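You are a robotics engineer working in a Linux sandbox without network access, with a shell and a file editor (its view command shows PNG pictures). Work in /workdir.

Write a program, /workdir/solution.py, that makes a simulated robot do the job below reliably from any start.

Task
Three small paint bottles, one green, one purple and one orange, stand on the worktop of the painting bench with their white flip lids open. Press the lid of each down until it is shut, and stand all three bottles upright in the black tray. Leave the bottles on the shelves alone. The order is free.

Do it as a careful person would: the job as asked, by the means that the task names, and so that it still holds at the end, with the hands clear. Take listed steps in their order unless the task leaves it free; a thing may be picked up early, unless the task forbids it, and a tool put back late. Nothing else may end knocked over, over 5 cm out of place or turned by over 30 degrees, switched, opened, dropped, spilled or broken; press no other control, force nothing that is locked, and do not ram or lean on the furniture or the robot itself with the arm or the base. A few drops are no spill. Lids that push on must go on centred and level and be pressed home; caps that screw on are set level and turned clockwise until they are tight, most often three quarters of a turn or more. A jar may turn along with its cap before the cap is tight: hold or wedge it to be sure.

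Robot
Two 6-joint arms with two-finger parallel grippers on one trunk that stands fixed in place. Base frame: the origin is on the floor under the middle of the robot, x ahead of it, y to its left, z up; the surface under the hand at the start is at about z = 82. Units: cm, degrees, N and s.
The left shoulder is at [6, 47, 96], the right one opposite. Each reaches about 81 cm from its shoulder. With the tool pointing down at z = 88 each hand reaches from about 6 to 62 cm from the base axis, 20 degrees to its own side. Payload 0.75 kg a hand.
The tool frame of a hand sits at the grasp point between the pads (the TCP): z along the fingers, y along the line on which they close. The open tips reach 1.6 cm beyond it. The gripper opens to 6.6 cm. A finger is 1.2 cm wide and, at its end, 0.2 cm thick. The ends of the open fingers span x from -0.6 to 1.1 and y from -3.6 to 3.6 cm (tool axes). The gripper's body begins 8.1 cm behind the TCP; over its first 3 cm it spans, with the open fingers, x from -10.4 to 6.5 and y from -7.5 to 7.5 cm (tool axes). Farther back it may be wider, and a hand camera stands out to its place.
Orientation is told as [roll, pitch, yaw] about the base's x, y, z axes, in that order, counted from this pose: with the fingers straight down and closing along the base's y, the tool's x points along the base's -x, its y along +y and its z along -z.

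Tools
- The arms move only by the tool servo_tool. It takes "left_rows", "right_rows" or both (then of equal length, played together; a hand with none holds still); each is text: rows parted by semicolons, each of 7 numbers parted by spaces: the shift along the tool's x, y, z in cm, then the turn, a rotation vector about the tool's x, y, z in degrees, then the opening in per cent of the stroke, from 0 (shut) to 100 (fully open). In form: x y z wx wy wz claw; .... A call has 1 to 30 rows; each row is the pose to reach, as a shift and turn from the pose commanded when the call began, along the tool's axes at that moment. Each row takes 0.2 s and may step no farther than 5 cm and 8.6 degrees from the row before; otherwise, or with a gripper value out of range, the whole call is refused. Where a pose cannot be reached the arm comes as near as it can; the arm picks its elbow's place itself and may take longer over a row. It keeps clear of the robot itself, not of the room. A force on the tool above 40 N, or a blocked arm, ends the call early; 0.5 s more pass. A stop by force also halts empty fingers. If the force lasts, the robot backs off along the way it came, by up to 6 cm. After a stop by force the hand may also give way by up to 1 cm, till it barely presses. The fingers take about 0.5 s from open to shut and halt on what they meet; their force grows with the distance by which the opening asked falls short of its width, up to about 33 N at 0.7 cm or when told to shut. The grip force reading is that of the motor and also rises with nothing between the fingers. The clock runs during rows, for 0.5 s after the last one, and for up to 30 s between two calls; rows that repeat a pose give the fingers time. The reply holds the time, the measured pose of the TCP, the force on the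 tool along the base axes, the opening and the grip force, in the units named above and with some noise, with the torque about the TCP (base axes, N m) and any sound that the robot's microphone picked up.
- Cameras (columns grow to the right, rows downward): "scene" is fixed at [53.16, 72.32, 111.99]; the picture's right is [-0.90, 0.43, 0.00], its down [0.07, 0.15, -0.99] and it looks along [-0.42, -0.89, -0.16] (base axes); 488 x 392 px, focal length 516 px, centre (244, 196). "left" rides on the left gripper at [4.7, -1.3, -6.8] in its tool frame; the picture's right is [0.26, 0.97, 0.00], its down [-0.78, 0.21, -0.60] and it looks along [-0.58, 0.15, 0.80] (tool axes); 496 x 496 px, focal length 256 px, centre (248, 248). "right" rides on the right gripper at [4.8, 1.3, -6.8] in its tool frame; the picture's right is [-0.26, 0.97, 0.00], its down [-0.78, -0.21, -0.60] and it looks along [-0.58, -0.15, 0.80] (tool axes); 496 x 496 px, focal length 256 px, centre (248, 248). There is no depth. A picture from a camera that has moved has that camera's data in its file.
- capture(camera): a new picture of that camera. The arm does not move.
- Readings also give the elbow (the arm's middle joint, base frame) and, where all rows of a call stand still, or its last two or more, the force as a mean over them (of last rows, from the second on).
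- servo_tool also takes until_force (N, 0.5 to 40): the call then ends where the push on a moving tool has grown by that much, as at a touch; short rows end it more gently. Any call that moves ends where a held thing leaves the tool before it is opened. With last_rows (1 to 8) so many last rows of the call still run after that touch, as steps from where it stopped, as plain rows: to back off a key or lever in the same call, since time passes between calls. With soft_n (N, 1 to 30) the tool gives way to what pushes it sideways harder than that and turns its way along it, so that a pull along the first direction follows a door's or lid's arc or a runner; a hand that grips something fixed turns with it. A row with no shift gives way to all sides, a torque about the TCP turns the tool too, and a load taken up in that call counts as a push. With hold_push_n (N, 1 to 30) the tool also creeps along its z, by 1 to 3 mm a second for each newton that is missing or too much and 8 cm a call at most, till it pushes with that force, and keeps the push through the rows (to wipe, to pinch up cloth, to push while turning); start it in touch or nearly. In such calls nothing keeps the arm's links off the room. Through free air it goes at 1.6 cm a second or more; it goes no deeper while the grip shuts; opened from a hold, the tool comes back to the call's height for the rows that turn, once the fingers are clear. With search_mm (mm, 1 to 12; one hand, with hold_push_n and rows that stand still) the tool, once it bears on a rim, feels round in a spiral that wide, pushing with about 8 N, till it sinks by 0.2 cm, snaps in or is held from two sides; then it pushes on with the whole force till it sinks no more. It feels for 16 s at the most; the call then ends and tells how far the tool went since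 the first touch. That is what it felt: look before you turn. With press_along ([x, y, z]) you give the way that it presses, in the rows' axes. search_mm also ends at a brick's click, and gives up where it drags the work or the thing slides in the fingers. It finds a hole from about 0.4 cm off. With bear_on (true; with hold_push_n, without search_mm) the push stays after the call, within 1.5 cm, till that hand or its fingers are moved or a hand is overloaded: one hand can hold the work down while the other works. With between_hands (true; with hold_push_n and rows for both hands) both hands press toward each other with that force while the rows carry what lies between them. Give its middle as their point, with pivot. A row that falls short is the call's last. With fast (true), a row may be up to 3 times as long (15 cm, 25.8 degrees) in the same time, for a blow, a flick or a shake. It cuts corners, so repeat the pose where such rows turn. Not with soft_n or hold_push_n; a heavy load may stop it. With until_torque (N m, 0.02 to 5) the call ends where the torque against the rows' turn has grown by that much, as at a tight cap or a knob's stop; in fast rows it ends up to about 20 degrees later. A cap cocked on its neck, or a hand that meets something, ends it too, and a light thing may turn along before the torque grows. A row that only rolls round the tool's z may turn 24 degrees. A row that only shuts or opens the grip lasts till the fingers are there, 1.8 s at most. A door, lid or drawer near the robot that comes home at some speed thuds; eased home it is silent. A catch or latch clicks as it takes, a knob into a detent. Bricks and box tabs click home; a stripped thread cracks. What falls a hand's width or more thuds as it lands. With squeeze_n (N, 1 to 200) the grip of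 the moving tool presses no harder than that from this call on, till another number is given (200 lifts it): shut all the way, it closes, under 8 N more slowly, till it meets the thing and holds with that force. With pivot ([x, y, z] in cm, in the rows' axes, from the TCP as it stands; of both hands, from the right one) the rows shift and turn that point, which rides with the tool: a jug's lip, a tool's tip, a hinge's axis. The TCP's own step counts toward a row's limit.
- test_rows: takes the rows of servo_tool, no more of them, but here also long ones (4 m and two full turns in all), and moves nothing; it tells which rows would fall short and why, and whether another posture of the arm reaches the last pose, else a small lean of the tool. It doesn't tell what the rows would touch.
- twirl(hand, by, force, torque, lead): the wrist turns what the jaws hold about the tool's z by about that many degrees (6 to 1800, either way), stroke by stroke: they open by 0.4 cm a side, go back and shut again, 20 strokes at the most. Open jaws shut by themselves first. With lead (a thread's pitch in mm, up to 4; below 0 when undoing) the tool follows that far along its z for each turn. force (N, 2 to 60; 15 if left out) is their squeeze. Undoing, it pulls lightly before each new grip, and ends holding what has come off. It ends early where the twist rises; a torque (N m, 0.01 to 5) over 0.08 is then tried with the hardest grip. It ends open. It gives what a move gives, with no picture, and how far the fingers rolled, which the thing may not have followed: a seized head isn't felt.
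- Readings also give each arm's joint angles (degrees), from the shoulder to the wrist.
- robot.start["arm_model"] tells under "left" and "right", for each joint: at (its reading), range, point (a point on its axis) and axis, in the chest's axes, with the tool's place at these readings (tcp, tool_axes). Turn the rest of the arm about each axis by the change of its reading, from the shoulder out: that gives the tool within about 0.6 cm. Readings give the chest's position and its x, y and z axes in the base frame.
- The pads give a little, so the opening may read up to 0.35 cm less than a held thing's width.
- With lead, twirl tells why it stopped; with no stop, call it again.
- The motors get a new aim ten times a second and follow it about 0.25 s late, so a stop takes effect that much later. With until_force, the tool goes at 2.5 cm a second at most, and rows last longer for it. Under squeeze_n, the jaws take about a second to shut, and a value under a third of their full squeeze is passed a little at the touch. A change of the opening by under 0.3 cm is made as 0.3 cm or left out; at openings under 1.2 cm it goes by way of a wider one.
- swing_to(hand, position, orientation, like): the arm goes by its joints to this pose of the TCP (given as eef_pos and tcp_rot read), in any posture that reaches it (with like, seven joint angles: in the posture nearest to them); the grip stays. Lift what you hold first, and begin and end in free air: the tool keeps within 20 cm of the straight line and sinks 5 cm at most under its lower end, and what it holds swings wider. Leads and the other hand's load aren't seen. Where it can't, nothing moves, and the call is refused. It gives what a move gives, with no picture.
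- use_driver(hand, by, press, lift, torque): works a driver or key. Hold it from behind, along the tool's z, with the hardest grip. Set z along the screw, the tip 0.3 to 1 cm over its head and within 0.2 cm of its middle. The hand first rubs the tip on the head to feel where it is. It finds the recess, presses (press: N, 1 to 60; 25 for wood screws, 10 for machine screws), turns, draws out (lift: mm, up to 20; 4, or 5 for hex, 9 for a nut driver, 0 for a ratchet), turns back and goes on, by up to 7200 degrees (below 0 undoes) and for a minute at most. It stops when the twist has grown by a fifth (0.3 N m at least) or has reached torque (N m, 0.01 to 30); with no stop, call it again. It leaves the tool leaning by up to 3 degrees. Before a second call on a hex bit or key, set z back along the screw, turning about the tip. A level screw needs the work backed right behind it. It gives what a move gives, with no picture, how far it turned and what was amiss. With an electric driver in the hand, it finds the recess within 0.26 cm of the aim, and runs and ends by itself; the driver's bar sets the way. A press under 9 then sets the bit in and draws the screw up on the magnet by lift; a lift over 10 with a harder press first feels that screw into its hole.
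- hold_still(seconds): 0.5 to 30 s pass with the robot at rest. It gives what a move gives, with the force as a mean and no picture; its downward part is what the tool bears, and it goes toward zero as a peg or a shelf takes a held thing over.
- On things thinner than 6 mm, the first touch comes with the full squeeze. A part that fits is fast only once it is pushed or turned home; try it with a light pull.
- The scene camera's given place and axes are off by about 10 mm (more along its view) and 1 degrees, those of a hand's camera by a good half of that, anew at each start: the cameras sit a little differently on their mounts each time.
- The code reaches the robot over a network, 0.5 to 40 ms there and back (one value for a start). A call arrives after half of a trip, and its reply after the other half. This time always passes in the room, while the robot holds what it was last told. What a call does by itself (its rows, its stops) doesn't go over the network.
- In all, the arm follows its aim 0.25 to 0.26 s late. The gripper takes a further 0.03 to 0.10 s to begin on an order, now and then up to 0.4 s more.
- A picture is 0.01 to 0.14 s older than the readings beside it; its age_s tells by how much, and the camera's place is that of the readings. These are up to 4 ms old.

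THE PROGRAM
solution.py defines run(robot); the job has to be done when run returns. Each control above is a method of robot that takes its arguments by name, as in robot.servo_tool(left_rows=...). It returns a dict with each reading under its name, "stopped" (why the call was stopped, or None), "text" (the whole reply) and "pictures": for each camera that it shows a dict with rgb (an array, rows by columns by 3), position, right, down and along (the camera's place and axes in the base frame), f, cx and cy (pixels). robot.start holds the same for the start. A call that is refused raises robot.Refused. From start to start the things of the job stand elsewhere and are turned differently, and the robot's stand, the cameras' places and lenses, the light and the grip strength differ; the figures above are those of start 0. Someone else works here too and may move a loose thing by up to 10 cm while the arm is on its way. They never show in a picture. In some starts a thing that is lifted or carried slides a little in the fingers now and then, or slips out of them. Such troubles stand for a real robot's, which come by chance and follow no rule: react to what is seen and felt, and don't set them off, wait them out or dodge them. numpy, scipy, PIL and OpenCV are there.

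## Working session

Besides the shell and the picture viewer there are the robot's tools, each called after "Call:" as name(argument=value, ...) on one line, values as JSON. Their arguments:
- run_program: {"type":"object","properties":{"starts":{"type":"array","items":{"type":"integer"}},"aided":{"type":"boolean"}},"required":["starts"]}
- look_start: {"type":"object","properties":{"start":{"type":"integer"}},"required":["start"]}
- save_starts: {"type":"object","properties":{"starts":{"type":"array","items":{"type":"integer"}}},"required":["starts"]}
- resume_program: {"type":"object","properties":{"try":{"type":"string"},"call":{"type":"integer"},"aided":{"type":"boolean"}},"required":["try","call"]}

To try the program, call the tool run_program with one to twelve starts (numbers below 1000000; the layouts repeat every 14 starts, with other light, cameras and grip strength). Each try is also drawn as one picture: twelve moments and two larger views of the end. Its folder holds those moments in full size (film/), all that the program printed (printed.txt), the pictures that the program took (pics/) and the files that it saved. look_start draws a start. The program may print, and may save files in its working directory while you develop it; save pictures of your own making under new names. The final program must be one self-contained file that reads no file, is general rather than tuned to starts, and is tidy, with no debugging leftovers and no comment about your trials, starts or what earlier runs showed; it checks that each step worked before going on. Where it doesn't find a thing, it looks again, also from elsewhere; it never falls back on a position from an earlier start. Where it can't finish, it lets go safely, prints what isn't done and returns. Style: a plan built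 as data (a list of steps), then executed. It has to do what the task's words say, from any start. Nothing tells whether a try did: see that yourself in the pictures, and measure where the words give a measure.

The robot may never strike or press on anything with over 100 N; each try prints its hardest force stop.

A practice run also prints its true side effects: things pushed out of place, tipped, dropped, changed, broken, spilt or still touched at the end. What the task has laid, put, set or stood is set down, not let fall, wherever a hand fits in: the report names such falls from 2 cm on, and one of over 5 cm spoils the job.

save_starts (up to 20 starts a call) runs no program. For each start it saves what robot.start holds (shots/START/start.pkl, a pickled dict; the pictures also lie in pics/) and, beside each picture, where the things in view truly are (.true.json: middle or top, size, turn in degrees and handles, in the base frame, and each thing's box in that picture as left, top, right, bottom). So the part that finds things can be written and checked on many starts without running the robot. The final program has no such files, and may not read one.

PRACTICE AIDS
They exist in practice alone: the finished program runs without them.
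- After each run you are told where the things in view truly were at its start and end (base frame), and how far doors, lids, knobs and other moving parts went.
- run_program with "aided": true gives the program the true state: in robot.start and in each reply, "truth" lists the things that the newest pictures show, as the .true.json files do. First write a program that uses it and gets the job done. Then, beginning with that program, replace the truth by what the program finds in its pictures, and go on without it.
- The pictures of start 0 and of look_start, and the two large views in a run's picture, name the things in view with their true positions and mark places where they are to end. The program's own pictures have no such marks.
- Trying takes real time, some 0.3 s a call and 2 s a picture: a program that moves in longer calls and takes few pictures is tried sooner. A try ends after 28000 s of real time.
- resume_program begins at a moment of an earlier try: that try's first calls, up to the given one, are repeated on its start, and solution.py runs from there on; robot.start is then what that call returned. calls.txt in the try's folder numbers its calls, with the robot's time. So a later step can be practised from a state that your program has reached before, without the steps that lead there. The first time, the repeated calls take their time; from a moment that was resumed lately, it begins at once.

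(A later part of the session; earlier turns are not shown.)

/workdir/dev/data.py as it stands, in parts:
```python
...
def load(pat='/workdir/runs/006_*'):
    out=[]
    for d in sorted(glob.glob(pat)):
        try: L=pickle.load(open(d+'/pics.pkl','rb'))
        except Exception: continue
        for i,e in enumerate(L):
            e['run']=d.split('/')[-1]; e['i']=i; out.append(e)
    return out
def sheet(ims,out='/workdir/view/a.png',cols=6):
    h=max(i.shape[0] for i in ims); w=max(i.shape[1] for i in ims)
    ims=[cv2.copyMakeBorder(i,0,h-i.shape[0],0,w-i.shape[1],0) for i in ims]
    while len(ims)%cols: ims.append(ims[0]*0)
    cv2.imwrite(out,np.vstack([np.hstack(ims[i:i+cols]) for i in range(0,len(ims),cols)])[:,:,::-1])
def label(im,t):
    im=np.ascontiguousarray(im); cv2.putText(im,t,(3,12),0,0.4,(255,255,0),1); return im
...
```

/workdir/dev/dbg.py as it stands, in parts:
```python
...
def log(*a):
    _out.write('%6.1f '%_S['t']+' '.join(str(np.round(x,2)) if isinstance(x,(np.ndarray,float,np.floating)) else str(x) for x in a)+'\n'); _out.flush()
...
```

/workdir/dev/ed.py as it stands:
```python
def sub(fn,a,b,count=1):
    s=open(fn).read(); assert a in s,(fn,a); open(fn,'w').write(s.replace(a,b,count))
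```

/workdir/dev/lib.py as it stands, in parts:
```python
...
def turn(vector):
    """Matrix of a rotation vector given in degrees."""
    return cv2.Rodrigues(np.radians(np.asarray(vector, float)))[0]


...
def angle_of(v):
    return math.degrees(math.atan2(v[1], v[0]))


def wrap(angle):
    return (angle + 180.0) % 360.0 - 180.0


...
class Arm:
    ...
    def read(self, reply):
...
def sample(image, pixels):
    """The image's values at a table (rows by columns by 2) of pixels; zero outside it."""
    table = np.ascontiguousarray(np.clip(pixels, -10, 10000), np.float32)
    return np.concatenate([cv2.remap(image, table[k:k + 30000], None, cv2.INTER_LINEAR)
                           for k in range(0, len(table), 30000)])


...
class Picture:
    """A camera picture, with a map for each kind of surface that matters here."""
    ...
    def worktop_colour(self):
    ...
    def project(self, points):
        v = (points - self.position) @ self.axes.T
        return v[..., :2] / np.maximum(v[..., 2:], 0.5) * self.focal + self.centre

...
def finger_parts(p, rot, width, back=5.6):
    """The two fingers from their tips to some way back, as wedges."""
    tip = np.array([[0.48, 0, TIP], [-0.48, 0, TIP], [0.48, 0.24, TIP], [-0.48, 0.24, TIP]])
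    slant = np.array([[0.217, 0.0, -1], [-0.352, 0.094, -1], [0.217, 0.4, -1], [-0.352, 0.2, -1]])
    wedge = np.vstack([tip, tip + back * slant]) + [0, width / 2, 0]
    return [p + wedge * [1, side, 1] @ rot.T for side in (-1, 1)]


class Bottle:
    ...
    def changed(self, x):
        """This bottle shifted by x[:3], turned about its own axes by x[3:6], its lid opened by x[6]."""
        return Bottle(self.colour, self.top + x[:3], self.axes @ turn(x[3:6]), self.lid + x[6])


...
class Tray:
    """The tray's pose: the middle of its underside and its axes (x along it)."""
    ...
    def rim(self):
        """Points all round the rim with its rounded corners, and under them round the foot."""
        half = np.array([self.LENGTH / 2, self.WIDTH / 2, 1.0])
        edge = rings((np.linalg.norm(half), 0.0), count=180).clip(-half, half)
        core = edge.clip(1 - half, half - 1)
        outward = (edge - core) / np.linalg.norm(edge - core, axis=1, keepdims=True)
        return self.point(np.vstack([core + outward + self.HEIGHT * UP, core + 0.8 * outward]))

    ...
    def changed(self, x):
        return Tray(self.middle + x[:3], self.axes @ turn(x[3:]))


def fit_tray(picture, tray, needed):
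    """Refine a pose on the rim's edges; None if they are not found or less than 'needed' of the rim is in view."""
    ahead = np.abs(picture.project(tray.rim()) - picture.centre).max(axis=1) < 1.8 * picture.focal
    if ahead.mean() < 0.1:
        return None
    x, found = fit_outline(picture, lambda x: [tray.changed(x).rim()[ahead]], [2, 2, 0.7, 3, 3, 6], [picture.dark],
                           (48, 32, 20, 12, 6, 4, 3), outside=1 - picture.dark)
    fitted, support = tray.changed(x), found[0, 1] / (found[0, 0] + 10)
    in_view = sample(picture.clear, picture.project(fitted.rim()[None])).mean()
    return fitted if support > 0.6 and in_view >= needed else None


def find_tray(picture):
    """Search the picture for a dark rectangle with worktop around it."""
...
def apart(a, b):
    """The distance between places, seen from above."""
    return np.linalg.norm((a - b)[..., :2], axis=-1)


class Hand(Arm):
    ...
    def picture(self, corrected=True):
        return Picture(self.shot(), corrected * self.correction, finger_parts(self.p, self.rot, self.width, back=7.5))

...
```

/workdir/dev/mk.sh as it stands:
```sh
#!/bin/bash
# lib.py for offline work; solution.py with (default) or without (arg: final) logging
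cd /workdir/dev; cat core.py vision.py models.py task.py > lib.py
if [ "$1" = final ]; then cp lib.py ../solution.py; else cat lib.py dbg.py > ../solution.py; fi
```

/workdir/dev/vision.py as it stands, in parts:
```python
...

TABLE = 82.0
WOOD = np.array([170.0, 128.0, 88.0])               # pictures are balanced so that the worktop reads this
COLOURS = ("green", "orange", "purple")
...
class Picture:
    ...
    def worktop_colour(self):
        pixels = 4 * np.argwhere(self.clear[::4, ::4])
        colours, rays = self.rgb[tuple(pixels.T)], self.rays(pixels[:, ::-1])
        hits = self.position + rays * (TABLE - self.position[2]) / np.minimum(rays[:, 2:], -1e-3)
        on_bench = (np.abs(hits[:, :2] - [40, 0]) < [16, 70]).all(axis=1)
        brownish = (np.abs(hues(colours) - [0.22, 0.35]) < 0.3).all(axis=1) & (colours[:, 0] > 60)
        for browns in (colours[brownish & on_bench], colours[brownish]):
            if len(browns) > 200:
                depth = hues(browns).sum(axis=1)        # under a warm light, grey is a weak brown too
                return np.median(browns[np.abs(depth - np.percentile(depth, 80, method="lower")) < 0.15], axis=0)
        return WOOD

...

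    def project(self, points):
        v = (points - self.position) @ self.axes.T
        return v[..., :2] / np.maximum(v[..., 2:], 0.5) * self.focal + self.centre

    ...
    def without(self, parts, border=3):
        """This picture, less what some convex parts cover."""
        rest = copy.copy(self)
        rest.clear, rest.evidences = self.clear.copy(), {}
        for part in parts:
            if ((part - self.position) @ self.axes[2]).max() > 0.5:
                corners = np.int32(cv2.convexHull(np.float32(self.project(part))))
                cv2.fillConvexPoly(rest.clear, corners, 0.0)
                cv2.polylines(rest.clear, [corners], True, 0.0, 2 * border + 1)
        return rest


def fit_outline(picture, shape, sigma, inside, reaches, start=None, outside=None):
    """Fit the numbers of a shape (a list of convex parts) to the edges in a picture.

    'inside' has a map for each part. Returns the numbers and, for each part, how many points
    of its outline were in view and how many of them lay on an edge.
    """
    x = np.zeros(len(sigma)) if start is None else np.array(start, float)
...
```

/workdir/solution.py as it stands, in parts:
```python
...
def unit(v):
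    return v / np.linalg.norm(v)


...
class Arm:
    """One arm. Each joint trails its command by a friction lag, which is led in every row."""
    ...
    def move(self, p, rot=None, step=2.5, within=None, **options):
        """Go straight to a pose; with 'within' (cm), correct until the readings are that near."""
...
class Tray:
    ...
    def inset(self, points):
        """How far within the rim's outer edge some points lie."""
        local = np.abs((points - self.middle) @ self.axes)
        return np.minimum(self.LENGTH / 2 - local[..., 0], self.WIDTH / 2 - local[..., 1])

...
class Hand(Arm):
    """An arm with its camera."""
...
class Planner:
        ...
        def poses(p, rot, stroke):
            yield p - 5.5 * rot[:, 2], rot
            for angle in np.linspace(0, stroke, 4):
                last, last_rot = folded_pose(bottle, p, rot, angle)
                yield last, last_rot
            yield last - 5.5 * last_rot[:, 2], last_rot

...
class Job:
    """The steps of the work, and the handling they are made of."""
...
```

```bash
cd /workdir/dev; grep -A8 '>> inspect_tray' ../runs/027_start2001/log.txt | grep -v ' \. ' | cut -c1-150 | head -50; python - <<'E'
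import sys,pickle
from data import *
from lib import *
ims=[]
L=pickle.load(open('/workdir/runs/027_start2001/pics.pkl','rb'))
ns=[i for i,e in enumerate(L) if abs(e['t']-239.3)<.1 or abs(e['t']-290.6)<.1 or abs(e['t']-336.9)<.1 or abs(e['t']-466.1)<.1]
for n in ns[:4]:
    e=L[n]; P=Picture(e['pic'],e['corr'],finger_parts(e['p'],e['rot'],e['width'],back=7.5))
    ims.append(label(cv2.resize(e['pic']['rgb'],(330,330)),'pic%d'%n))
    ims.append(cv2.resize(np.uint8(np.dstack([P.dark,P.wood,P.white])*255*P.clear[:,:,None]),(330,330)))
    print(n,P.worktop_colour())
sheet(ims,cols=4)
E
```

```text
 113.9 >> inspect_tray  purple
 116.9    find_bottle pic18 green False -> <green [52.3 15.3 91.1] h-78 lid100 tilt2> a14 e10 s0.70 0.2s
 116.9    find_tray pic18 -> <tray [30.9 -5.3 82. ] 83 s0.00> 0.2s
 116.9    record_tray  pic18 <tray [30.9 -5.3 82. ] 83 s0.00> -> None 0.0s
 116.9 >> carry  <purple [ 31.8 -20.6  91. ] h17 lid0 tilt0> 
 116.9    carry  <purple [ 31.8 -20.6  91. ] h17 lid0 tilt0>  -> (right R(yaw1 lean10)) 0.2s
 116.9 >> pick  right <purple [ 31.8 -20.6  91. ] h17 lid0 tilt0> R(yaw1 lean10)
 120.6    track  pic19 purple 3.0 -> <purple [ 32.3 -20.8  91.2] h17 lid-0 tilt0> 0.1s
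--
 236.1 >> inspect_tray  green
 239.3    find_bottle pic36 purple False -> <purple [ 34.  -10.2  91.3] h64 lid0 tilt3> a13 e6 s0.70 0.2s
 239.3 >> search  (tray)
 247.6    find_bottle pic37 green False -> <green [53. 15. 91.] h0 lid-0 tilt2> a12 e8 s0.69 0.1s
 247.6    find_bottle pic37 purple False -> <purple [33.8 -9.9 91.5] h14 lid0 tilt2> a13 e9 s0.86 0.2s
 247.6    find_tray pic37 -> <tray [30.9 -5.3 82. ] 83 s0.00> 0.2s
 247.6    record_tray  pic37 <tray [30.9 -5.3 82. ] 83 s0.00> -> None 0.0s
 255.9    find_bottle pic38 purple False -> <purple [ 34.7 -10.6  91.4] h32 lid-0 tilt4> a14 e8 s0.75 0.2s
 255.9    find_tray pic38 -> <tray [31.9 -5.9 82. ] 87 s0.00> 0.3s
--
 331.8 >> inspect_tray  green
 336.9    find_bottle pic56 purple False -> <purple [ 34.  -10.2  91.3] h16 lid-0 tilt3> a13 e7 s0.74 0.2s
 336.9 >> search  (tray)
 345.0    find_bottle pic57 green False -> <green [53.  14.8 91.1] h0 lid-1 tilt2> a12 e8 s0.65 0.2s
 345.0    find_bottle pic57 purple False -> <purple [33.8 -9.9 91.6] h32 lid0 tilt2> a13 e10 s0.86 0.2s
 345.0    find_tray pic57 -> <tray [31.  -5.2 82.1] 83 s0.00> 0.2s
 345.0    record_tray  pic57 <tray [31.  -5.2 82.1] 83 s0.00> -> None 0.0s
 353.3    find_bottle pic58 purple False -> <purple [ 34.7 -10.7  91.4] h40 lid-0 tilt4> a14 e8 s0.76 0.3s
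 353.3    find_tray pic58 -> <tray [31.7 -6.  82.2] 89 s0.00> 0.3s
--
 462.7 >> inspect_tray  orange
 466.1    find_bottle pic77 green False -> <green [35.   0.6 91.5] h0 lid-1 tilt4> a10 e8 s0.81 0.2s
 466.1    find_bottle pic77 purple False -> <purple [ 34.1 -10.2  91.3] h118 lid-0 tilt3> a12 e7 s0.74 0.2s
 466.1 >> search  (tray)
 474.6    find_bottle pic78 green False -> <green [35.8  1.4 91.4] h-180 lid-0 tilt2> a14 e10 s0.84 0.2s
 474.6    find_bottle pic78 purple False -> <purple [33.9 -9.9 91.4] h-1 lid0 tilt2> a13 e10 s0.86 0.2s
 474.6    find_tray pic78 -> <tray [31.  -5.4 82.1] 83 s0.00> 0.3s
 474.6    record_tray  pic78 <tray [31.  -5.4 82.1] 83 s0.00> -> None 0.0s
 482.9    find_bottle pic79 green False -> <green [35.8  0.5 91.4] h7 lid-1 tilt3> a12 e7 s0.73 0.2s
36 [134.85838  115.106766  89.60377 ]
47 [117.00738   98.874435  76.4285  ]
56 [136.8565  116.74727  90.85376]
77 [136.75479  116.55617   90.992096]
```

View /workdir/view/a.png

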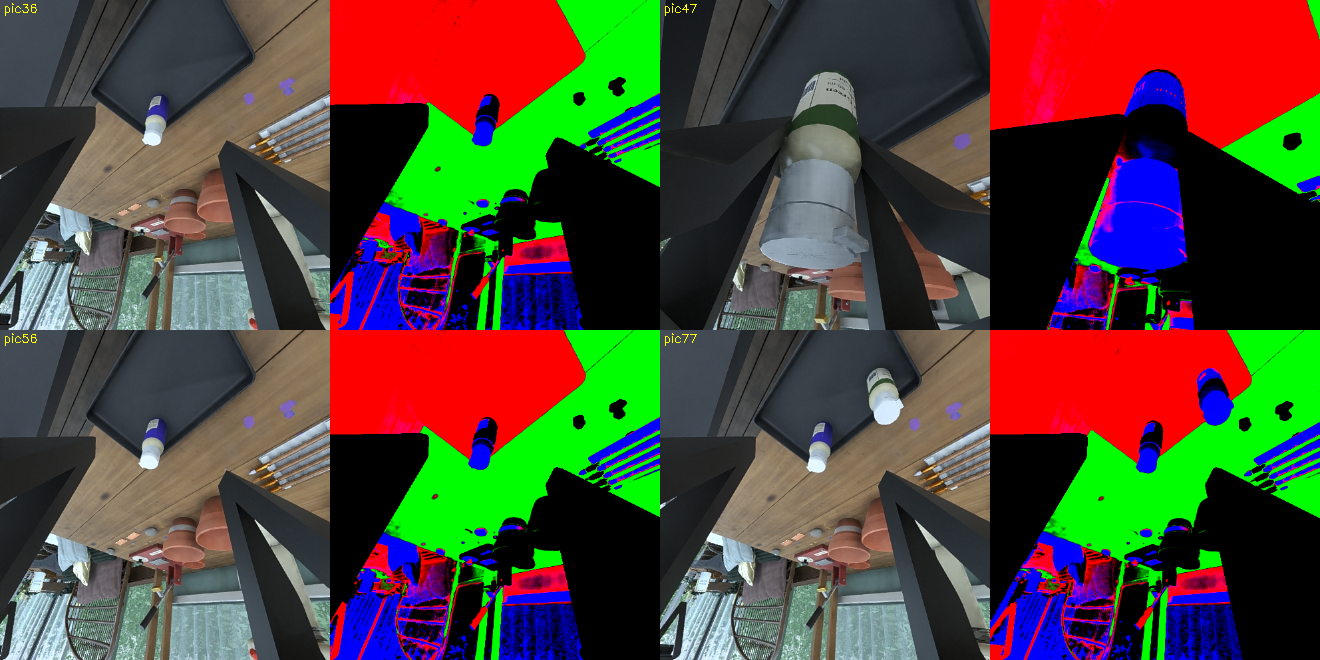

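```bash
cd /workdir/dev; cat > t44.py <<'E'
import sys,pickle,glob
from data import *
import lib
from lib import *
np.set_printoptions(suppress=True,precision=2,linewidth=200)
L=pickle.load(open('/workdir/runs/027_start2001/pics.pkl','rb'))
_f=lib.fit_outline
def f(*a,**k):
    x,found=_f(*a,**k); print('   x',x,'found',found[0],'support %.2f'%(found[0,1]/(found[0,0]+10))); return x,found
lib.fit_outline=f
for n in (36,47,56,77,37,38):
    e=L[n]; P=Picture(e['pic'],e['corr'],finger_parts(e['p'],e['rot'],e['width'],back=7.5))
    print(n); t=find_tray(P) if n!=47 else fit_tray(P,Tray([31.9,-5.9,82],turn([0,0,87])),0.1)
    print('  ',t and (t.middle,angle_of(t.axes[:,0])), 'in view',sample(P.clear,P.project(Tray([31,-5.8,82],turn([0,0,87])).rim()[None])).mean())
E
python t44.py; cat t41.py
```

```text
36
   x [-0.52  0.22 -0.35 -1.8  -2.18 -3.51] found [218.   133.03] support 0.58
   None in view 0.80823296
47
   x [-1.05 -0.25 -0.06 -0.5  -2.43 -0.12] found [112.    48.24] support 0.40
   None in view 0.5216634
56
   x [-0.53  0.24 -0.42 -1.49 -2.09 -3.56] found [197.   118.81] support 0.57
   None in view 0.76666665
77
   x [-0.48  0.22 -0.35 -1.73 -2.16 -3.38] found [207.   109.26] support 0.50
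   None in view 0.7844618
37
   x [-0.57 -0.34  0.05  0.73 -1.1  -1.19] found [200.   176.86] support 0.84
   (array([30.93, -5.34, 82.05]), 82.80256900237401) in view 0.8333333
38
   x [-0.08  0.05 -0.03 -2.38 -0.7  -3.42] found [300.  238.9] support 0.77
   (array([31.92, -5.95, 81.97]), 86.59880642573555) in view 0.98125
import sys,pickle,glob,re
sys.path.insert(0,'/tmp')
import lib,lib_old
from lib import *
np.set_printoptions(suppress=True,linewidth=200,precision=2)
def tf(rgb,k):
    x=np.float32(rgb)
    x={'id':x,'bright':x*1.4,'dim':x*.6,'cool':x*[.9,1,1.1],'hot':x*[1.18,1,.88],'wash':255*(x/255)**.7}[k]
    return np.uint8(np.clip(x,0,255))
out={}; i=0; KS=['id','bright','dim','cool','hot','wash']
for run in sorted(glob.glob('/workdir/runs/01[589]*'))[int(sys.argv[1])::2]:
    L=pickle.load(open(run+'/pics.pkl','rb'))
    for n,e in enumerate(L):
        if n<4 or not any(f[0].startswith('find_') for f in e['fits']): continue
        i+=1; k=KS[i%6]
        B=[np.array(t['centre']) for t in e['truth'] if 'bottle' in t['name']]; T=[np.array(t['centre']) for t in e['truth'] if 'size' in t and abs(t['size'][0]-22)<.1]
        lids={}
        for t in e['truth']:
            if 'flip lid' in t['name']: lids[tuple(t['centre'])]=t['now']
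        for j,M in enumerate((lib_old,lib)):
            P=M.Picture(dict(e['pic'],rgb=tf(e['pic']['rgb'],k)),e['corr']).without(finger_parts(e['p'],e['rot'],e['width'],back=7.5))
            o=out.setdefault((k,j),np.zeros(5)); o[0]+=1
            for c in COLOURS:
                f=M.find_bottle(P,c,[100.,0.])
                if f and np.linalg.norm(f.bottle.top-P.position)<45:
                    ok=any(apart(b,f.bottle.top)<5 for b in B); o[1+(not ok)]+=1
                    if not ok and j: print('FP',k,run[-12:],n,c,f.bottle.top,f[1:])
            t=M.find_tray(P)
            if t:
                ok=any(apart(b,t.middle)<4 for b in T); o[3+(not ok)]+=1
                if not ok and j: print('FT',k,run[-12:],n,t.middle,T)
for k in sorted(out): print(k,out[k])
```

```bash
cd /workdir/dev; cp lib.py /tmp/lib_old.py; python - <<'E'
from ed import sub
sub('vision.py','''        colours, rays = self.rgb[tuple(pixels.T)], self.rays(pixels[:, ::-1])
        hits = self.position + rays * (TABLE - self.position[2]) / np.minimum(rays[:, 2:], -1e-3)
        on_bench = (np.abs(hits[:, :2] - [40, 0]) < [16, 70]).all(axis=1)
''','''        colours = self.rgb[tuple(pixels.T)]
        on_bench = (np.abs(self.on_table(pixels[:, ::-1])[:, :2] - [40, 0]) < [16, 70]).all(axis=1)
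''')
sub('vision.py','''    def project(self, points):
''','''    def on_table(self, pixels):
        """Where the rays through some pixels meet the worktop's plane."""
        rays = self.rays(pixels)
        return self.position + rays * (TABLE - self.position[2]) / np.minimum(rays[..., 2:], -1e-3)

    def project(self, points):
''')
sub('vision.py','''        return rest

''','''        return rest

    def without_floor(self):
        """This picture, less what may lie before the bench's front edge."""
        rest = self.without(())
        rest.clear *= self.on_table(np.dstack(np.indices(self.clear.shape)[::-1]))[:, :, 0] > BENCH_FRONT
        return rest

''')
sub('vision.py','''TABLE = 82.0
''','''TABLE, BENCH_FRONT = 82.0, 25.0
''')
sub('models.py','''    x, found = fit_outline(picture, lambda x: [tray.changed(x).rim()[ahead]], [2, 2, 0.7, 3, 3, 6], [picture.dark],
''','''    view = picture.without_floor()          # the rim does not show against the dark floor
    x, found = fit_outline(view, lambda x: [tray.changed(x).rim()[ahead]], [2, 2, 0.7, 3, 3, 6], [picture.dark],
''')
sub('models.py','''    return fitted if support > 0.6 and in_view >= needed else None
''','''    return fitted if support > 0.6 and in_view >= needed and fitted.middle[0] > BENCH_FRONT - 3 else None
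''')
E
./mk.sh; cat > t45.py <<'E'
import sys,pickle,glob,re
sys.path.insert(0,'/tmp')
import lib,lib_old
from lib import *
np.set_printoptions(suppress=True,linewidth=200,precision=2)
out={}
for run in sorted(glob.glob('/workdir/runs/01[589]*')+glob.glob('/workdir/runs/02[567]*'))[int(sys.argv[1])::2]:
    L=pickle.load(open(run+'/pics.pkl','rb')); T=None
    spots={int(n) for n in re.findall(r'sight_spot  pic(\d+)',open(run+'/log.txt').read())}|({47} if '2001' in run else set())
    for n,e in enumerate(L):
        T=([t for t in e['truth'] if 'size' in t and abs(t['size'][0]-22)<.1] or [T])[0]
        if n<4 or T is None or not (n in spots or any(f[0].startswith('find_') for f in e['fits'])): continue
        r=[]
        for j,M in enumerate((lib_old,lib)):
            P=M.Picture(e['pic'],e['corr'],finger_parts(e['p'],e['rot'],e['width'],back=7.5))
            if n in spots:
                V=P.without([f for f in e['fits'] if f[0]=='load'][-1][1],border=14)
                t=M.fit_tray(V,M.Tray([T['centre'][0]+.7,T['centre'][1]-.5,82],turn([0,0,T['yaw']+2])),0.1)
            else: t=M.find_tray(P)
            err=t and [apart(np.array(T['centre']),t.middle),abs(wrap(2*(angle_of(t.axes[:,0])-T['yaw'])))/2]
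            out.setdefault((n in spots,j),[]).append(err or [np.nan]*2); r.append(err and np.round(err,1))
        if (r[0] is not None and r[1] is None) or (r[1] is not None and r[1][0]>(3.5 if r[0] is None else r[0][0]+0.8)): print(run[-13:],n,n in spots,r)
for k in sorted(out):
    a=np.array(out[k]); print(k,len(a),np.isfinite(a[:,0]).sum(),np.nanpercentile(a,[50,90,100],axis=0).T.ravel())
E
(python t45.py 0 > /tmp/a.txt & python t45.py 1 > /tmp/b.txt; wait); cat /tmp/a.txt /tmp/b.txt
```

```text
/015_start125 38 False [None, array([ 5.8, 85.8])]
/018_start133 53 True [array([0.3, 6.5]), None]
/018_start139 8 False [array([0.4, 4.5]), None]
/018_start139 33 False [None, array([ 4.3, 86.1])]
/018_start139 63 False [array([1.7, 4. ]), None]
/018_start139 94 False [array([0.7, 0.6]), array([1.7, 1.7])]
027_start2001 89 False [None, array([ 5.9, 86.1])]
027_start2009 65 False [array([1.2, 6. ]), None]
(False, 0) 372 213 [0.92 1.76 4.46 2.04 4.3  6.25]
(False, 1) 372 219 [ 0.93  1.78  5.9   1.89  4.36 86.14]
(True, 0) 57 55 [0.52 1.   1.33 1.59 4.76 6.49]
(True, 1) 57 55 [0.45 0.98 1.33 1.57 4.69 5.94]
026_start1007 45 False [None, array([ 5.8, 86.2])]
(False, 0) 349 188 [1.04 1.94 3.85 1.9  4.51 6.28]
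(False, 1) 349 190 [ 1.06  1.97  5.79  1.77  4.59 86.16]
(True, 0) 56 55 [0.46 1.02 1.4  1.36 4.6  6.49]
(True, 1) 56 56 [0.45 1.01 1.4  1.36 4.54 6.49]
```

```bash
cd /workdir/dev; python - <<'E'
from ed import sub
sub('vision.py','''        colours = self.rgb[tuple(pixels.T)]
        on_bench = (np.abs(self.on_table(pixels[:, ::-1])[:, :2] - [40, 0]) < [16, 70]).all(axis=1)
''','''        colours, rays = self.rgb[tuple(pixels.T)], self.rays(pixels[:, ::-1])
        hits = self.position + rays * (TABLE - self.position[2]) / np.minimum(rays[:, 2:], -1e-3)
        on_bench = (np.abs(hits[:, :2] - [40, 0]) < [16, 70]).all(axis=1)
''')
sub('vision.py','''    def on_table(self, pixels):
        """Where the rays through some pixels meet the worktop's plane."""
        rays = self.rays(pixels)
        return self.position + rays * (TABLE - self.position[2]) / np.minimum(rays[..., 2:], -1e-3)

''','')
sub('vision.py','''    def without_floor(self):
        """This picture, less what may lie before the bench's front edge."""
        rest = self.without(())
        rest.clear *= self.on_table(np.dstack(np.indices(self.clear.shape)[::-1]))[:, :, 0] > BENCH_FRONT
        return rest

''','')
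sub('vision.py','''TABLE, BENCH_FRONT = 82.0, 25.0
''','''TABLE = 82.0
''')
sub('models.py','''    view = picture.without_floor()          # the rim does not show against the dark floor
    x, found = fit_outline(view,''','''    x, found = fit_outline(picture,''')
sub('models.py',''' and fitted.middle[0] > BENCH_FRONT - 3''','')
E
./mk.sh; cmp lib.py /tmp/lib_old.py && echo reverted; sed -n '/>> fold  <green/,/>> press/p' ../runs/027_start2005/log.txt | cut -c1-170 | head -45
```

```text
reverted
  32.7 >> fold  <green [44.9  8.8 90.5] h-126 lid100 tilt0>
  32.7    fold  <green [44.9  8.8 90.5] h-126 lid100 tilt0> -> (left ([ 0 15 15] 29.0)) 0.1s
  39.5       . l [43.71 10.31 97.59] [14.4, -14.0, -124.2] w 4.8 f [3.1, -3.5, 7.3]  lid 100.0 btl [44.2, 8.6, 86.5] tilt 0 h -125.0 
  39.5    track  pic7 green 3.0 -> <green [44.3  8.8 90.4] h-126 lid99 tilt0> 1.5s
  43.2       . l [40.86  6.82 97.65] [15.4, 14.5, -124.7] w 4.8 f [3.3, -3.8, 7.7]  lid 100.0 btl [44.2, 8.6, 86.5] tilt 0 h -125.0 
  43.2    track  pic8 green 3.0 -> <green [44.9  8.4 91.3] h-126 lid102 tilt0> 1.6s
  45.8       . l [41.37  6.67 98.36] [14.7, 15.3, -125.0] w 4.8 f [-14.6, 20.4, -7.0]  lid 100.0 btl [44.2, 8.6, 86.5] tilt 0 h -125.0 
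  45.8    track  pic9 green 1.5 -> <green [44.9  8.5 91.3] h-126 lid100 tilt0> 0.1s
  47.5       . l [42.87  6.75 95.55] [15.4, 14.9, -124.6] w 4.8 f [2.0, -5.3, 6.7]  lid 100.0 btl [44.2, 8.6, 86.5] tilt 0 h -125.0 
  48.5       . l [42.56  6.65 95.14] [15.2, 14.7, -124.6] w 4.8 f [8.8, -11.1, 5.5]  lid 100.0 btl [44.2, 8.6, 86.5] tilt 0 h -125.0 
  49.4       . l [42.72  6.75 95.16] [15.3, 14.8, -124.5] w 4.8 f [2.5, -4.3, -3.4]  lid 100.0 btl [44.2, 8.6, 86.5] tilt 0 h -125.0 
  50.3       . l [42.71  6.79 95.35] [15.3, 14.8, -124.6] w 4.8 f [1.3, -3.7, -6.4]  lid 100.0 btl [44.2, 8.6, 86.5] tilt 0 h -125.0 
  50.3    track  pic10 green 1.5 -> <green [44.7  8.3 91.2] h-126 lid100 tilt0> 0.1s
  51.8       . l [43.28  6.77 93.41] [15.9, 14.6, -124.6] w 4.8 f [3.4, -5.2, 6.6]  lid 100.0 btl [44.2, 8.6, 86.5] tilt 0 h -125.0 
  53.9       . l [43.31  6.85 93.19] [15.6, 14.9, -124.7] w 2.35 f [-8.7, 10.5, 0.4]  lid 100.3 btl [44.2, 8.6, 86.6] tilt 0 h -125.0 
  56.5       . l [43.37  8.01 92.82] [15.7, -13.9, -124.9] w 2.35 f [15.6, -14.8, 0.5]  lid 80.3 btl [43.9, 8.1, 86.7] tilt 9 h -124.0 
  57.4       . l [43.3   7.96 92.83] [15.7, -13.7, -124.7] w 2.35 f [4.8, -4.0, -2.0]  lid 79.9 btl [43.9, 8.1, 86.7] tilt 8 h -124.0 
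  58.9       . l [43.34  7.99 92.86] [15.7, -13.6, -124.8] w 4.75 f [-0.4, 0.4, -2.5]  lid 79.9 btl [43.5, 7.4, 86.5] tilt 0 h -124.0 
  60.6       . l [42.74  9.72 98.01] [16.2, -13.5, -124.7] w 4.75 f [-1.0, 0.0, -9.2]  lid 79.9 btl [43.5, 7.4, 86.5] tilt 0 h -124.0 
  60.6 >> fold  <green [44.7  8.3 91.2] h-126 lid71 tilt0>
  60.6    fold  <green [44.7  8.3 91.2] h-126 lid71 tilt0> -> (left ([ 0 10 15] 28.6)) 0.1s
  62.3       . l [44.39 10.3  97.76] [9.7, -18.9, -117.7] w 4.75 f [-7.1, 5.5, 0.9]  lid 79.9 btl [43.5, 7.4, 86.5] tilt 0 h -124.0 
  62.3    track  pic11 green 3.0 -> <green [43.6  7.8 90.3] h-125 lid79 tilt0> 1.5s
  66.0       . l [40.78  6.17 98.12] [14.8, 9.0, -119.2] w 4.75 f [3.4, -5.6, 7.0]  lid 79.9 btl [43.5, 7.4, 86.5] tilt 0 h -124.0 
  66.0    track  pic12 green 3.0 -> <green [44.2  7.4 91.2] h-124 lid80 tilt0> 1.4s
  68.5       . l [41.57  6.25 98.68] [14.8, 9.7, -118.3] w 4.75 f [-15.3, 21.1, -7.3]  lid 79.9 btl [43.5, 7.4, 86.5] tilt 0 h -124.0 
  68.5    track  pic13 green 1.5 -> <green [44.2  7.4 91.3] h-124 lid80 tilt0> 0.1s
  70.2       . l [42.48  6.2  95.76] [15.1, 9.3, -118.8] w 4.75 f [3.3, -5.5, 7.3]  lid 79.9 btl [43.5, 7.4, 86.5] tilt 0 h -124.0 
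  71.1       . l [42.52  6.21 95.52] [15.2, 9.3, -118.9] w 4.75 f [3.7, -4.5, 7.3]  lid 79.9 btl [43.5, 7.4, 86.5] tilt 0 h -124.0 
  71.1    track  pic14 green 1.5 -> <green [44.   7.3 91.2] h-124 lid81 tilt0> 0.1s
  72.7       . l [43.12  6.1  93.54] [15.0, 9.3, -119.0] w 4.75 f [3.9, -5.4, 6.5]  lid 79.9 btl [43.5, 7.4, 86.5] tilt 0 h -124.0 
  73.6       . l [43.02  6.16 93.16] [15.0, 9.4, -119.2] w 4.75 f [7.7, -9.8, -1.7]  lid 79.9 btl [43.5, 7.4, 86.5] tilt 0 h -124.0 
  74.5       . l [42.98  5.95 93.5 ] [15.1, 9.4, -119.4] w 4.75 f [-2.4, 4.5, -8.7]  lid 79.9 btl [43.5, 7.4, 86.5] tilt 0 h -124.0 
  76.6       . l [42.97  5.89 93.58] [15.2, 9.3, -119.4] w 2.34 f [6.5, -10.1, 0.6]  lid 81.5 btl [43.6, 7.2, 86.6] tilt 2 h -123.0 
  79.2       . l [43.2   7.38 93.02] [14.2, -19.2, -119.5] w 2.34 f [16.1, -14.4, 2.5]  lid 62.1 btl [43.5, 6.9, 86.8] tilt 11 h -122.0 
  80.1       . l [43.33  7.43 93.05] [14.4, -19.2, -119.6] w 2.34 f [10.2, -9.5, 0.9]  lid 62.2 btl [43.7, 6.9, 86.8] tilt 11 h -122.0 
  81.6       . l [43.37  7.48 93.02] [14.4, -19.0, -119.3] w 4.84 f [11.5, -11.4, 1.9]  lid 62.2 btl [43.3, 6.2, 86.5] tilt 0 h -122.0 
  83.3       . l [43.06  9.71 97.94] [15.0, -19.0, -119.3] w 4.84 f [-2.2, 0.7, -9.9]  lid 62.2 btl [43.3, 6.2, 86.5] tilt 0 h -122.0 
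  83.3 >> press  <green [44.   7.3 91.2] h-124 lid52 tilt0>
  87.6 >> fold  <green [44.2  6.3 90.9] h-122 lid62 tilt0>
  87.6    fold  <green [44.2  6.3 90.9] h-122 lid62 tilt0> -> (left ([ 0  0 15] 19.7)) 0.1s
  93.5       . l [43.98  8.31 97.75] [10.8, -20.2, -114.4] w 4.97 f [4.1, -4.1, 6.0]  lid 62.2 btl [43.3, 6.2, 86.5] tilt 0 h -122.0 
  93.5    track  pic16 green 3.0 -> <green [43.4  6.5 90.3] h-122 lid64 tilt0> 1.6s
  97.2       . l [41.43  6.07 97.93] [13.3, -0.9, -116.1] w 4.97 f [2.8, -2.5, 6.3]  lid 62.2 btl [43.3, 6.2, 86.5] tilt 0 h -122.0 
  97.2    track  pic17 green 3.0 -> <green [43.8  6.3 91. ] h-122 lid63 tilt0> 1.5s
```

```bash
cd /workdir/dev; cat > inj2.py <<'E'

# ---- practice only: knock a bottle over with its lid open; lose the grip at the rim
_rng=None; _left={}
_fold=Job.fold; _bo=Hand.back_out
def _fold2(self,bottle):
    _left['in']=True
    try: return _fold(self,bottle)
    finally: _left['in']=False
def _bo2(self,d):
    if _left.get('in'):
        _left['knock']-=1
        if _left['knock']==0:
            v=unit(self.rot[:,1]*[1,1,0]); v*=np.sign(v[0]+0.01); log('!! INJECT knock',v); self.move(self.p+5*v,step=2.0)
    return _bo(self,d)
Job.fold=_fold2; Hand.back_out=_bo2
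_bring=Job.bring; _af=Arm.follow
def _bring2(self,*a):
    _left['job']=self
    try: return _bring(self,*a)
    finally: _left['job']=None
def _af2(self,poses,*a,**k):
    J=_left.get('job')
    if J and 2.8<self.width<3.5 and -3.5<J.bench.tray.inset(self.p)<1.5:
        _left['drop']-=1
        if _left['drop']==0:
            log('!! INJECT drop at inset',J.bench.tray.inset(self.p))
            _af(self,poses[:2],opening=3.9,rest=0); return _af(self,poses[2:],opening=0.0)
    return _af(self,poses,*a,**k)
Job.bring=_bring2; Arm.follow=_af2
_run2=run
def run(robot):
    global _rng
    _rng=np.random.default_rng(int(robot.start['pictures']['scene']['rgb'].sum()))
    _left.update(knock=_rng.integers(1,5),drop=_rng.integers(1,7))
    _run2(robot)
E
./mk.sh; cat inj2.py >> ../solution.py
```

```text
(no output)
```

Call:
run_program(starts=[2012,2013,2014,2016,2018], aided=true)

```text
start 2012: the program ran to its end; ended at 819 s after 435 calls; force stops 0; side effects: settled paint tipped; picture: runs/028_start2012/film.png
truly, at the start (base frame, cm): flip lid middle [38.3, 34.4, 92.4], turned to 100.0 degrees (shut 0.0, open 150.0); settled paint bottle middle [36.7, 33.3, 86.5], turned -56.0 degrees; block tray top [38.2, 1.1, 82.4], turned 76.0 degrees; flip lid middle [32.1, -32.1, 92.4], turned to 100.0 degrees (shut 0.0, open 150.0); settled paint bottle middle [33.0, -30.4, 86.5], turned 152.0 degrees; flip lid middle [32.6, 25.2, 92.4], turned to 100.0 degrees (shut 0.0, open 150.0); settled paint bottle middle [30.8, 25.8, 86.5], turned -110.0 degrees; soil block tray middle [38.2, 1.1, 83.2], turned 76.0 degrees; yellow paint jar middle [57.0, 32.5, 84.6], turned -90.0 degrees; blue paint jar middle [57.0, 25.0, 84.6], turned -90.0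 degrees; red paint jar middle [57.0, 40.0, 84.6], turned -90.0 degrees; wide paint brush middle [53.8, 8.7, 83.1], turned 0.0 degrees; wide paint brush middle [56.5, 8.5, 83.1], turned 0.0 degrees; ceramic brush rest middle [58.0, 9.5, 82.3], turned -90.0 degrees; banding wheel speed dial middle [68.5, 16.5, 86.3], turned to 0.0 degrees (shut 0.0, open 140.0); wide paint brush middle [59.2, 8.3, 83.1], turned 0.0 degrees
truly, at the end (base frame, cm): flip lid middle [35.5, 1.4, 92.0], turned to -0.0 degrees (shut 0.0, open 150.0); settled paint bottle middle [35.5, 1.4, 86.9], turned -106.0 degrees; block tray top [38.2, 1.1, 82.4], turned 77.0 degrees; flip lid middle [39.7, -6.0, 92.0], turned to -0.0 degrees (shut 0.0, open 150.0); settled paint bottle middle [39.6, -6.0, 86.9], turned 172.0 degrees; flip lid middle [30.7, 31.2, 82.4], turned to -0.0 degrees (shut 0.0, open 150.0); settled paint bottle middle [30.7, 31.3, 87.4], turned 97.0 degrees; copper plant tag middle [55.5, -47.0, 82.1], turned -84.0 degrees; river pebble middle [57.0, -36.9, 83.1], turned 104.0 degrees; copper plant tag middle [55.5, -56.0, 82.1], turned -88.0 degrees; tags and pebbles drawer middle [43.4, -40.3, 69.7], slid to 0.0 (shut 0.0, open 33.0); banded clay pot middle [61.0, -25.0, 87.3], turned -91.0 degrees; painted pebble middle [57.1, -68.1, 83.1], turned 131.0 degrees
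truly, parts that move: flip lid turns from 0 (shut) to 150 (open) degrees: 100 at the start, 100 to 100 on the way, 100 at the end; flip lid turns from 0 (shut) to 150 (open) degrees: 100 at the start, 99.9 to 100 on the way, 99.9 at the end; flip lid turns from 0 (shut) to 150 (open) degrees: 100 at the start, 71.3 to 100 on the way, 71.3 at the end; banding wheel speed dial turns from 0 (shut) to 140 (open) degrees: 0 at the start, 0 to 0 on the way, 0 at the end; tags and pebbles drawer slides from 0 (shut) to 330 (open) mm: 0 at the start, 0 to 0 on the way, 0 at the end; markers drawer slides from 0 (shut) to 330 (open) mm: 0 at the start, 0 to 0 on the way, 0 at the end; flip lid turns from 0 (shut) to 150 (open) degrees: 100.1 at the start, 100.1 to 100.1 on the way, 100.1 at the end; flip lid turns from 0 (shut) to 150 (open) degrees: 71.4 at the start, 71.3 to 71.4 on the way, 71.3 at the end
shut_lid: the orange bottle is not where it was
make_ready: no hand can carry the orange bottle there
put_in_tray: the green bottle has slid in the fingers
make_ready: the orange bottle could not be made out
make_ready: the orange bottle could not be made out
make_ready: the orange bottle could not be made out
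Not done: the orange bottle's lid is not shut.
Not done: the orange bottle does not stand in the tray.

start 2013: the program ran to its end; ended at 579 s after 340 calls; force stops 0; side effects: none; picture: runs/028_start2013/film.png
truly, at the start (base frame, cm): flip lid middle [47.7, 16.7, 92.4], turned to 100.0 degrees (shut 0.0, open 150.0); settled paint bottle middle [49.1, 15.4, 86.5], turned 46.0 degrees; block tray top [37.7, -1.7, 82.4], turned -97.0 degrees; flip lid middle [44.9, -19.7, 92.4], turned to 100.0 degrees (shut 0.0, open 150.0); settled paint bottle middle [43.1, -19.2, 86.5], turned -106.0 degrees; flip lid middle [33.6, 17.2, 92.4], turned to 100.0 degrees (shut 0.0, open 150.0); settled paint bottle middle [32.0, 16.1, 86.5], turned -54.0 degrees; soil block tray middle [37.7, -1.7, 83.2], turned -97.0 degrees; medium clay pot middle [59.5, -16.0, 87.3], turned 148.0 degrees; wide paint brush middle [53.8, 3.7, 83.1], turned 0.0 degrees; wide paint brush middle [56.5, 3.5, 83.1], turned 0.0 degrees; wooden name board middle [57.5, 74.0, 82.4], turned -87.0 degrees; wide paint brush middle [59.2, 3.3, 83.1], turned 0.0 degrees; ceramic brush rest middle [58.0, 4.5, 82.3], turned -90.0 degrees; banded clay pot middle [61.0, -30.0, 87.3], turned -91.0 degrees; wide paint brush middle [61.9, 3.1, 83.1], turned 0.0 degrees
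truly, at the end (base frame, cm): flip lid middle [39.8, -1.3, 92.0], turned to -0.0 degrees (shut 0.0, open 150.0); settled paint bottle middle [39.8, -1.3, 86.9], turned -54.0 degrees; block tray top [36.7, -1.8, 82.4], turned -93.0 degrees; flip lid middle [36.3, -8.2, 92.0], turned to -0.0 degrees (shut 0.0, open 150.0); settled paint bottle middle [36.3, -8.2, 86.9], turned -128.0 degrees; flip lid middle [34.8, 5.0, 92.0], turned to -0.0 degrees (shut 0.0, open 150.0); settled paint bottle middle [34.8, 5.0, 86.9], turned 28.0 degrees; river pebble middle [57.0, -41.9, 83.1], turned 104.0 degrees; copper plant tag middle [55.5, -52.0, 82.1], turned -84.0 degrees; red paint jar middle [57.0, 35.0, 84.6], turned -90.0 degrees; copper plant tag middle [55.5, -61.0, 82.1], turned -88.0 degrees; banded clay pot middle [61.0, -30.0, 87.3], turned -91.0 degrees; yellow paint jar middle [57.0, 27.5, 84.6], turned -90.0 degrees; tags and pebbles drawer middle [43.4, -45.3, 69.7], slid to 0.0 (shut 0.0, open 33.0)
truly, parts that move: flip lid turns from 0 (shut) to 150 (open) degrees: 100 at the start, 100 to 100 on the way, 100 at the end; flip lid turns from 0 (shut) to 150 (open) degrees: 100 at the start, 100 to 100 on the way, 100 at the end; flip lid turns from 0 (shut) to 150 (open) degrees: 100 at the start, 100 to 100.1 on the way, 100.1 at the end; tags and pebbles drawer slides from 0 (shut) to 330 (open) mm: 0 at the start, 0 to 0 on the way, 0 at the end; dryer switch turns from 0 (shut) to 44 (open) degrees: -0 at the start, -0 to -0 on the way, -0 at the end; flip lid turns from 0 (shut) to 150 (open) degrees: 101.2 at the start, 71.1 to 101.2 on the way, 71.1 at the end; flip lid turns from 0 (shut) to 150 (open) degrees: 71.5 at the start, 71.5 to 71.5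 on the way, 71.5 at the end; flip lid turns from 0 (shut) to 150 (open) degrees: 71.1 at the start, 71.1 to 71.1 on the way, 71.1 at the end
shut_lid: the purple bottle's lid is not shut
put_in_tray: the purple bottle has slid in the fingers
shut_lid: the orange bottle is not where it was
make_ready: no hand can carry the orange bottle there

start 2014: the program ran to its end; ended at 474 s after 275 calls; force stops 0; side effects: none; picture: runs/028_start2014/film.png
truly, at the start (base frame, cm): flip lid middle [39.0, 16.6, 92.4], turned to 100.0 degrees (shut 0.0, open 150.0); settled paint bottle middle [38.8, 14.7, 86.5], turned -6.0 degrees; block tray top [34.5, -10.1, 82.4], turned -53.0 degrees; flip lid middle [39.9, -30.5, 92.4], turned to 100.0 degrees (shut 0.0, open 150.0); settled paint bottle middle [38.9, -32.1, 86.5], turned -32.0 degrees; flip lid middle [39.5, 22.8, 92.4], turned to 100.0 degrees (shut 0.0, open 150.0); settled paint bottle middle [37.7, 22.1, 86.5], turned -69.0 degrees; soil block tray middle [34.5, -10.1, 83.2], turned -53.0 degrees; blue paint jar middle [57.0, 20.0, 84.6], turned -90.0 degrees; yellow paint jar middle [57.0, 27.5, 84.6], turned -90.0 degrees; wide paint brush middle [53.8, 3.7, 83.1], turned 0.0 degrees; medium clay pot middle [59.5, -16.0, 87.3], turned 148.0 degrees; red paint jar middle [57.0, 35.0, 84.6], turned -90.0 degrees; wide paint brush middle [56.5, 3.5, 83.1], turned 0.0 degrees; ceramic brush rest middle [58.0, 4.5, 82.3], turned -90.0 degrees; wide paint brush middle [59.2, 3.3, 83.1], turned 0.0 degrees
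truly, at the end (base frame, cm): flip lid middle [32.9, -2.5, 92.0], turned to -0.0 degrees (shut 0.0, open 150.0); settled paint bottle middle [33.0, -2.5, 86.9], turned -63.0 degrees; block tray top [34.3, -10.4, 82.4], turned -52.0 degrees; flip lid middle [38.3, -15.1, 92.0], turned to -0.0 degrees (shut 0.0, open 150.0); settled paint bottle middle [38.3, -15.1, 86.9], turned -8.0 degrees; flip lid middle [31.8, -8.5, 92.0], turned to -0.0 degrees (shut 0.0, open 150.0); settled paint bottle middle [31.8, -8.5, 86.9], turned -96.0 degrees; river pebble middle [57.0, -41.9, 83.1], turned 104.0 degrees; copper plant tag middle [55.5, -52.0, 82.1], turned -84.0 degrees; red paint jar middle [57.0, 35.0, 84.6], turned -90.0 degrees; copper plant tag middle [55.5, -61.0, 82.1], turned -88.0 degrees; yellow paint jar middle [57.0, 27.5, 84.6], turned -90.0 degrees; banded clay pot middle [61.0, -30.0, 87.3], turned -91.0 degrees; tags and pebbles drawer middle [43.4, -45.3, 69.7], slid to 0.0 (shut 0.0, open 33.0); soil block tray middle [34.3, -10.4, 83.2], turned -52.0 degrees; blue paint jar middle [57.0, 20.0, 84.6], turned -90.0 degrees
truly, parts that move: flip lid turns from 0 (shut) to 150 (open) degrees: 100 at the start, 100 to 100 on the way, 100 at the end; flip lid turns from 0 (shut) to 150 (open) degrees: 100 at the start, 100 to 100.1 on the way, 100.1 at the end; flip lid turns from 0 (shut) to 150 (open) degrees: 100 at the start, 72.2 to 100 on the way, 72.3 at the end; tags and pebbles drawer slides from 0 (shut) to 330 (open) mm: 0 at the start, 0 to 0 on the way, 0 at the end; dryer switch turns from 0 (shut) to 44 (open) degrees: -0 at the start, -0 to -0 on the way, -0 at the end; flip lid turns from 0 (shut) to 150 (open) degrees: 71.2 at the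 start, 70.8 to 71.2 on the way, 70.8 at the end; flip lid turns from 0 (shut) to 150 (open) degrees: 71 at the start, 71 to 71 on the way, 71 at the end; flip lid turns from 0 (shut) to 150 (open) degrees: 71.3 at the start, 71.3 to 71.3 on the way, 71.3 at the end
shut_lid: the green bottle is not where it was
make_ready: no hand can carry the green bottle there
put_in_tray: the orange bottle has slipped out

start 2016: the program ran to its end; ended at 427 s after 245 calls; force stops 0; side effects: none; picture: runs/028_start2016/film.png
truly, at the start (base frame, cm): flip lid middle [39.6, 12.5, 92.4], turned to 100.0 degrees (shut 0.0, open 150.0); settled paint bottle middle [38.3, 13.9, 86.5], turned -138.0 degrees; block tray top [37.9, -8.9, 82.4], turned -90.0 degrees; flip lid middle [36.9, -31.5, 92.4], turned to 100.0 degrees (shut 0.0, open 150.0); settled paint bottle middle [36.9, -33.4, 86.5], turned 1.0 degrees; flip lid middle [34.3, 27.5, 92.4], turned to 100.0 degrees (shut 0.0, open 150.0); settled paint bottle middle [32.4, 27.7, 86.5], turned -96.0 degrees; soil block tray middle [37.9, -8.9, 83.2], turned -90.0 degrees; medium clay pot middle [59.5, -16.0, 87.3], turned 148.0 degrees; wide paint brush middle [53.8, 3.7, 83.1], turned 0.0 degrees; wide paint brush middle [56.5, 3.5, 83.1], turned 0.0 degrees; banded clay pot middle [61.0, -30.0, 87.3], turned -91.0 degrees; wide paint brush middle [59.2, 3.3, 83.1], turned 0.0 degrees; ceramic brush rest middle [58.0, 4.5, 82.3], turned -90.0 degrees; wide paint brush middle [61.9, 3.1, 83.1], turned 0.0 degrees; blue paint jar middle [57.0, 20.0, 84.6], turned -90.0 degrees
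truly, at the end (base frame, cm): flip lid middle [40.9, -7.2, 92.0], turned to -0.0 degrees (shut 0.0, open 150.0); settled paint bottle middle [40.9, -7.2, 86.9], turned 146.0 degrees; block tray top [37.9, -8.9, 82.4], turned -90.0 degrees; flip lid middle [38.5, -15.6, 92.0], turned to -0.0 degrees (shut 0.0, open 150.0); settled paint bottle middle [38.5, -15.6, 86.9], turned 25.0 degrees; flip lid middle [35.5, -2.5, 92.0], turned to -0.0 degrees (shut 0.0, open 150.0); settled paint bottle middle [35.6, -2.5, 86.9], turned -105.0 degrees; river pebble middle [57.0, -41.9, 83.1], turned 104.0 degrees; copper plant tag middle [55.5, -52.0, 82.1], turned -84.0 degrees; copper plant tag middle [55.5, -61.0, 82.1], turned -88.0 degrees; banded clay pot middle [61.0, -30.0, 87.3], turned -91.0 degrees; tags and pebbles drawer middle [43.4, -45.3, 69.7], slid to 0.0 (shut 0.0, open 33.0); blue paint jar middle [57.0, 20.0, 84.6], turned -90.0 degrees
truly, parts that move: flip lid turns from 0 (shut) to 150 (open) degrees: 100 at the start, 100 to 100 on the way, 100 at the end; flip lid turns from 0 (shut) to 150 (open) degrees: 100 at the start, 71.8 to 100 on the way, 71.8 at the end; flip lid turns from 0 (shut) to 150 (open) degrees: 100 at the start, -0 to 100 on the way, -0 at the end; tags and pebbles drawer slides from 0 (shut) to 330 (open) mm: 0 at the start, 0 to 0 on the way, 0 at the end; markers drawer slides from 0 (shut) to 330 (open) mm: 0 at the start, 0 to 0 on the way, 0 at the end; flip lid turns from 0 (shut) to 150 (open) degrees: 99.8 at the start, 99.8 to 99.8 on the way, 99.8 at the end; flip lid turns from 0 (shut) to 150 (open) degrees: 71.1 at the start, 71.1 to 71.1 on the way, 71.1 at the end; flip lid turns from 0 (shut) to 150 (open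) degrees: 71.8 at the start, 71.8 to 71.8 on the way, 71.8 at the end
shut_lid: the green bottle is not where it was

start 2018: the program ran to its end; ended at 504 s after 297 calls; force stops 0; side effects: none; picture: runs/028_start2018/film.png
truly, at the start (base frame, cm): flip lid middle [44.5, 26.8, 92.4], turned to 100.0 degrees (shut 0.0, open 150.0); settled paint bottle middle [44.3, 24.9, 86.5], turned -7.0 degrees; block tray top [37.7, -4.1, 82.4], turned 96.0 degrees; flip lid middle [45.1, -39.8, 92.4], turned to 100.0 degrees (shut 0.0, open 150.0); settled paint bottle middle [43.8, -41.2, 86.5], turned -41.0 degrees; flip lid middle [35.9, 14.6, 92.4], turned to 100.0 degrees (shut 0.0, open 150.0); settled paint bottle middle [35.7, 12.7, 86.5], turned -6.0 degrees; soil block tray middle [37.7, -4.1, 83.2], turned 96.0 degrees; wooden name board middle [57.5, 74.0, 82.4], turned -87.0 degrees; wide paint brush middle [53.8, 3.7, 83.1], turned 0.0 degrees; medium clay pot middle [59.5, -16.0, 87.3], turned 148.0 degrees; wide paint brush middle [56.5, 3.5, 83.1], turned 0.0 degrees; paint shaker door middle [72.0, 81.4, 98.5], turned to 0.0 degrees (shut 0.0, open 105.0); small clay saucer middle [59.5, 89.0, 83.1], turned 173.0 degrees; brushes drawer middle [43.4, 65.3, 69.7], slid to 0.0 (shut 0.0, open 33.0); ceramic brush rest middle [58.0, 4.5, 82.3], turned -90.0 degrees
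truly, at the end (base frame, cm): flip lid middle [33.8, -0.3, 92.0], turned to -0.0 degrees (shut 0.0, open 150.0); settled paint bottle middle [33.8, -0.3, 86.9], turned -28.0 degrees; block tray top [37.8, -5.8, 82.4], turned 98.0 degrees; flip lid middle [40.3, -1.5, 92.0], turned to -0.0 degrees (shut 0.0, open 150.0); settled paint bottle middle [40.3, -1.5, 86.9], turned -160.0 degrees; river pebble middle [57.0, -41.9, 83.1], turned 104.0 degrees; copper plant tag middle [55.5, -52.0, 82.1], turned -84.0 degrees; red paint jar middle [57.0, 35.0, 84.6], turned -90.0 degrees; copper plant tag middle [55.5, -61.0, 82.1], turned -88.0 degrees; banded clay pot middle [61.0, -30.0, 87.3], turned -91.0 degrees; yellow paint jar middle [57.0, 27.5, 84.6], turned -90.0 degrees; tags and pebbles drawer middle [43.4, -45.3, 69.7], slid to 0.0 (shut 0.0, open 33.0); blue paint jar middle [57.0, 20.0, 84.6], turned -90.0 degrees
truly, parts that move: flip lid turns from 0 (shut) to 150 (open) degrees: 100 at the start, 100 to 100 on the way, 100 at the end; flip lid turns from 0 (shut) to 150 (open) degrees: 100 at the start, 100 to 100 on the way, 100 at the end; flip lid turns from 0 (shut) to 150 (open) degrees: 100 at the start, 100 to 100.2 on the way, 100.2 at the end; paint shaker door turns from 0 (shut) to 105 (open) degrees: 0 at the start, 0 to 0 on the way, 0 at the end; brushes drawer slides from 0 (shut) to 330 (open) mm: 0 at the start, 0 to 0 on the way, 0 at the end; tags and pebbles drawer slides from 0 (shut) to 330 (open) mm: 0 at the start, 0 to 0 on the way, 0 at the end; markers drawer slides from 0 (shut) to 330 (open) mm: 0 at the start, 0 to 0 on the way, 0 at the end; flip lid turns from 0 (shut) to 150 (open) degrees: 72.7 at the start, 72.6 to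 72.7 on the way, 72.6 at the end
shut_lid: the orange bottle is not where it was
```

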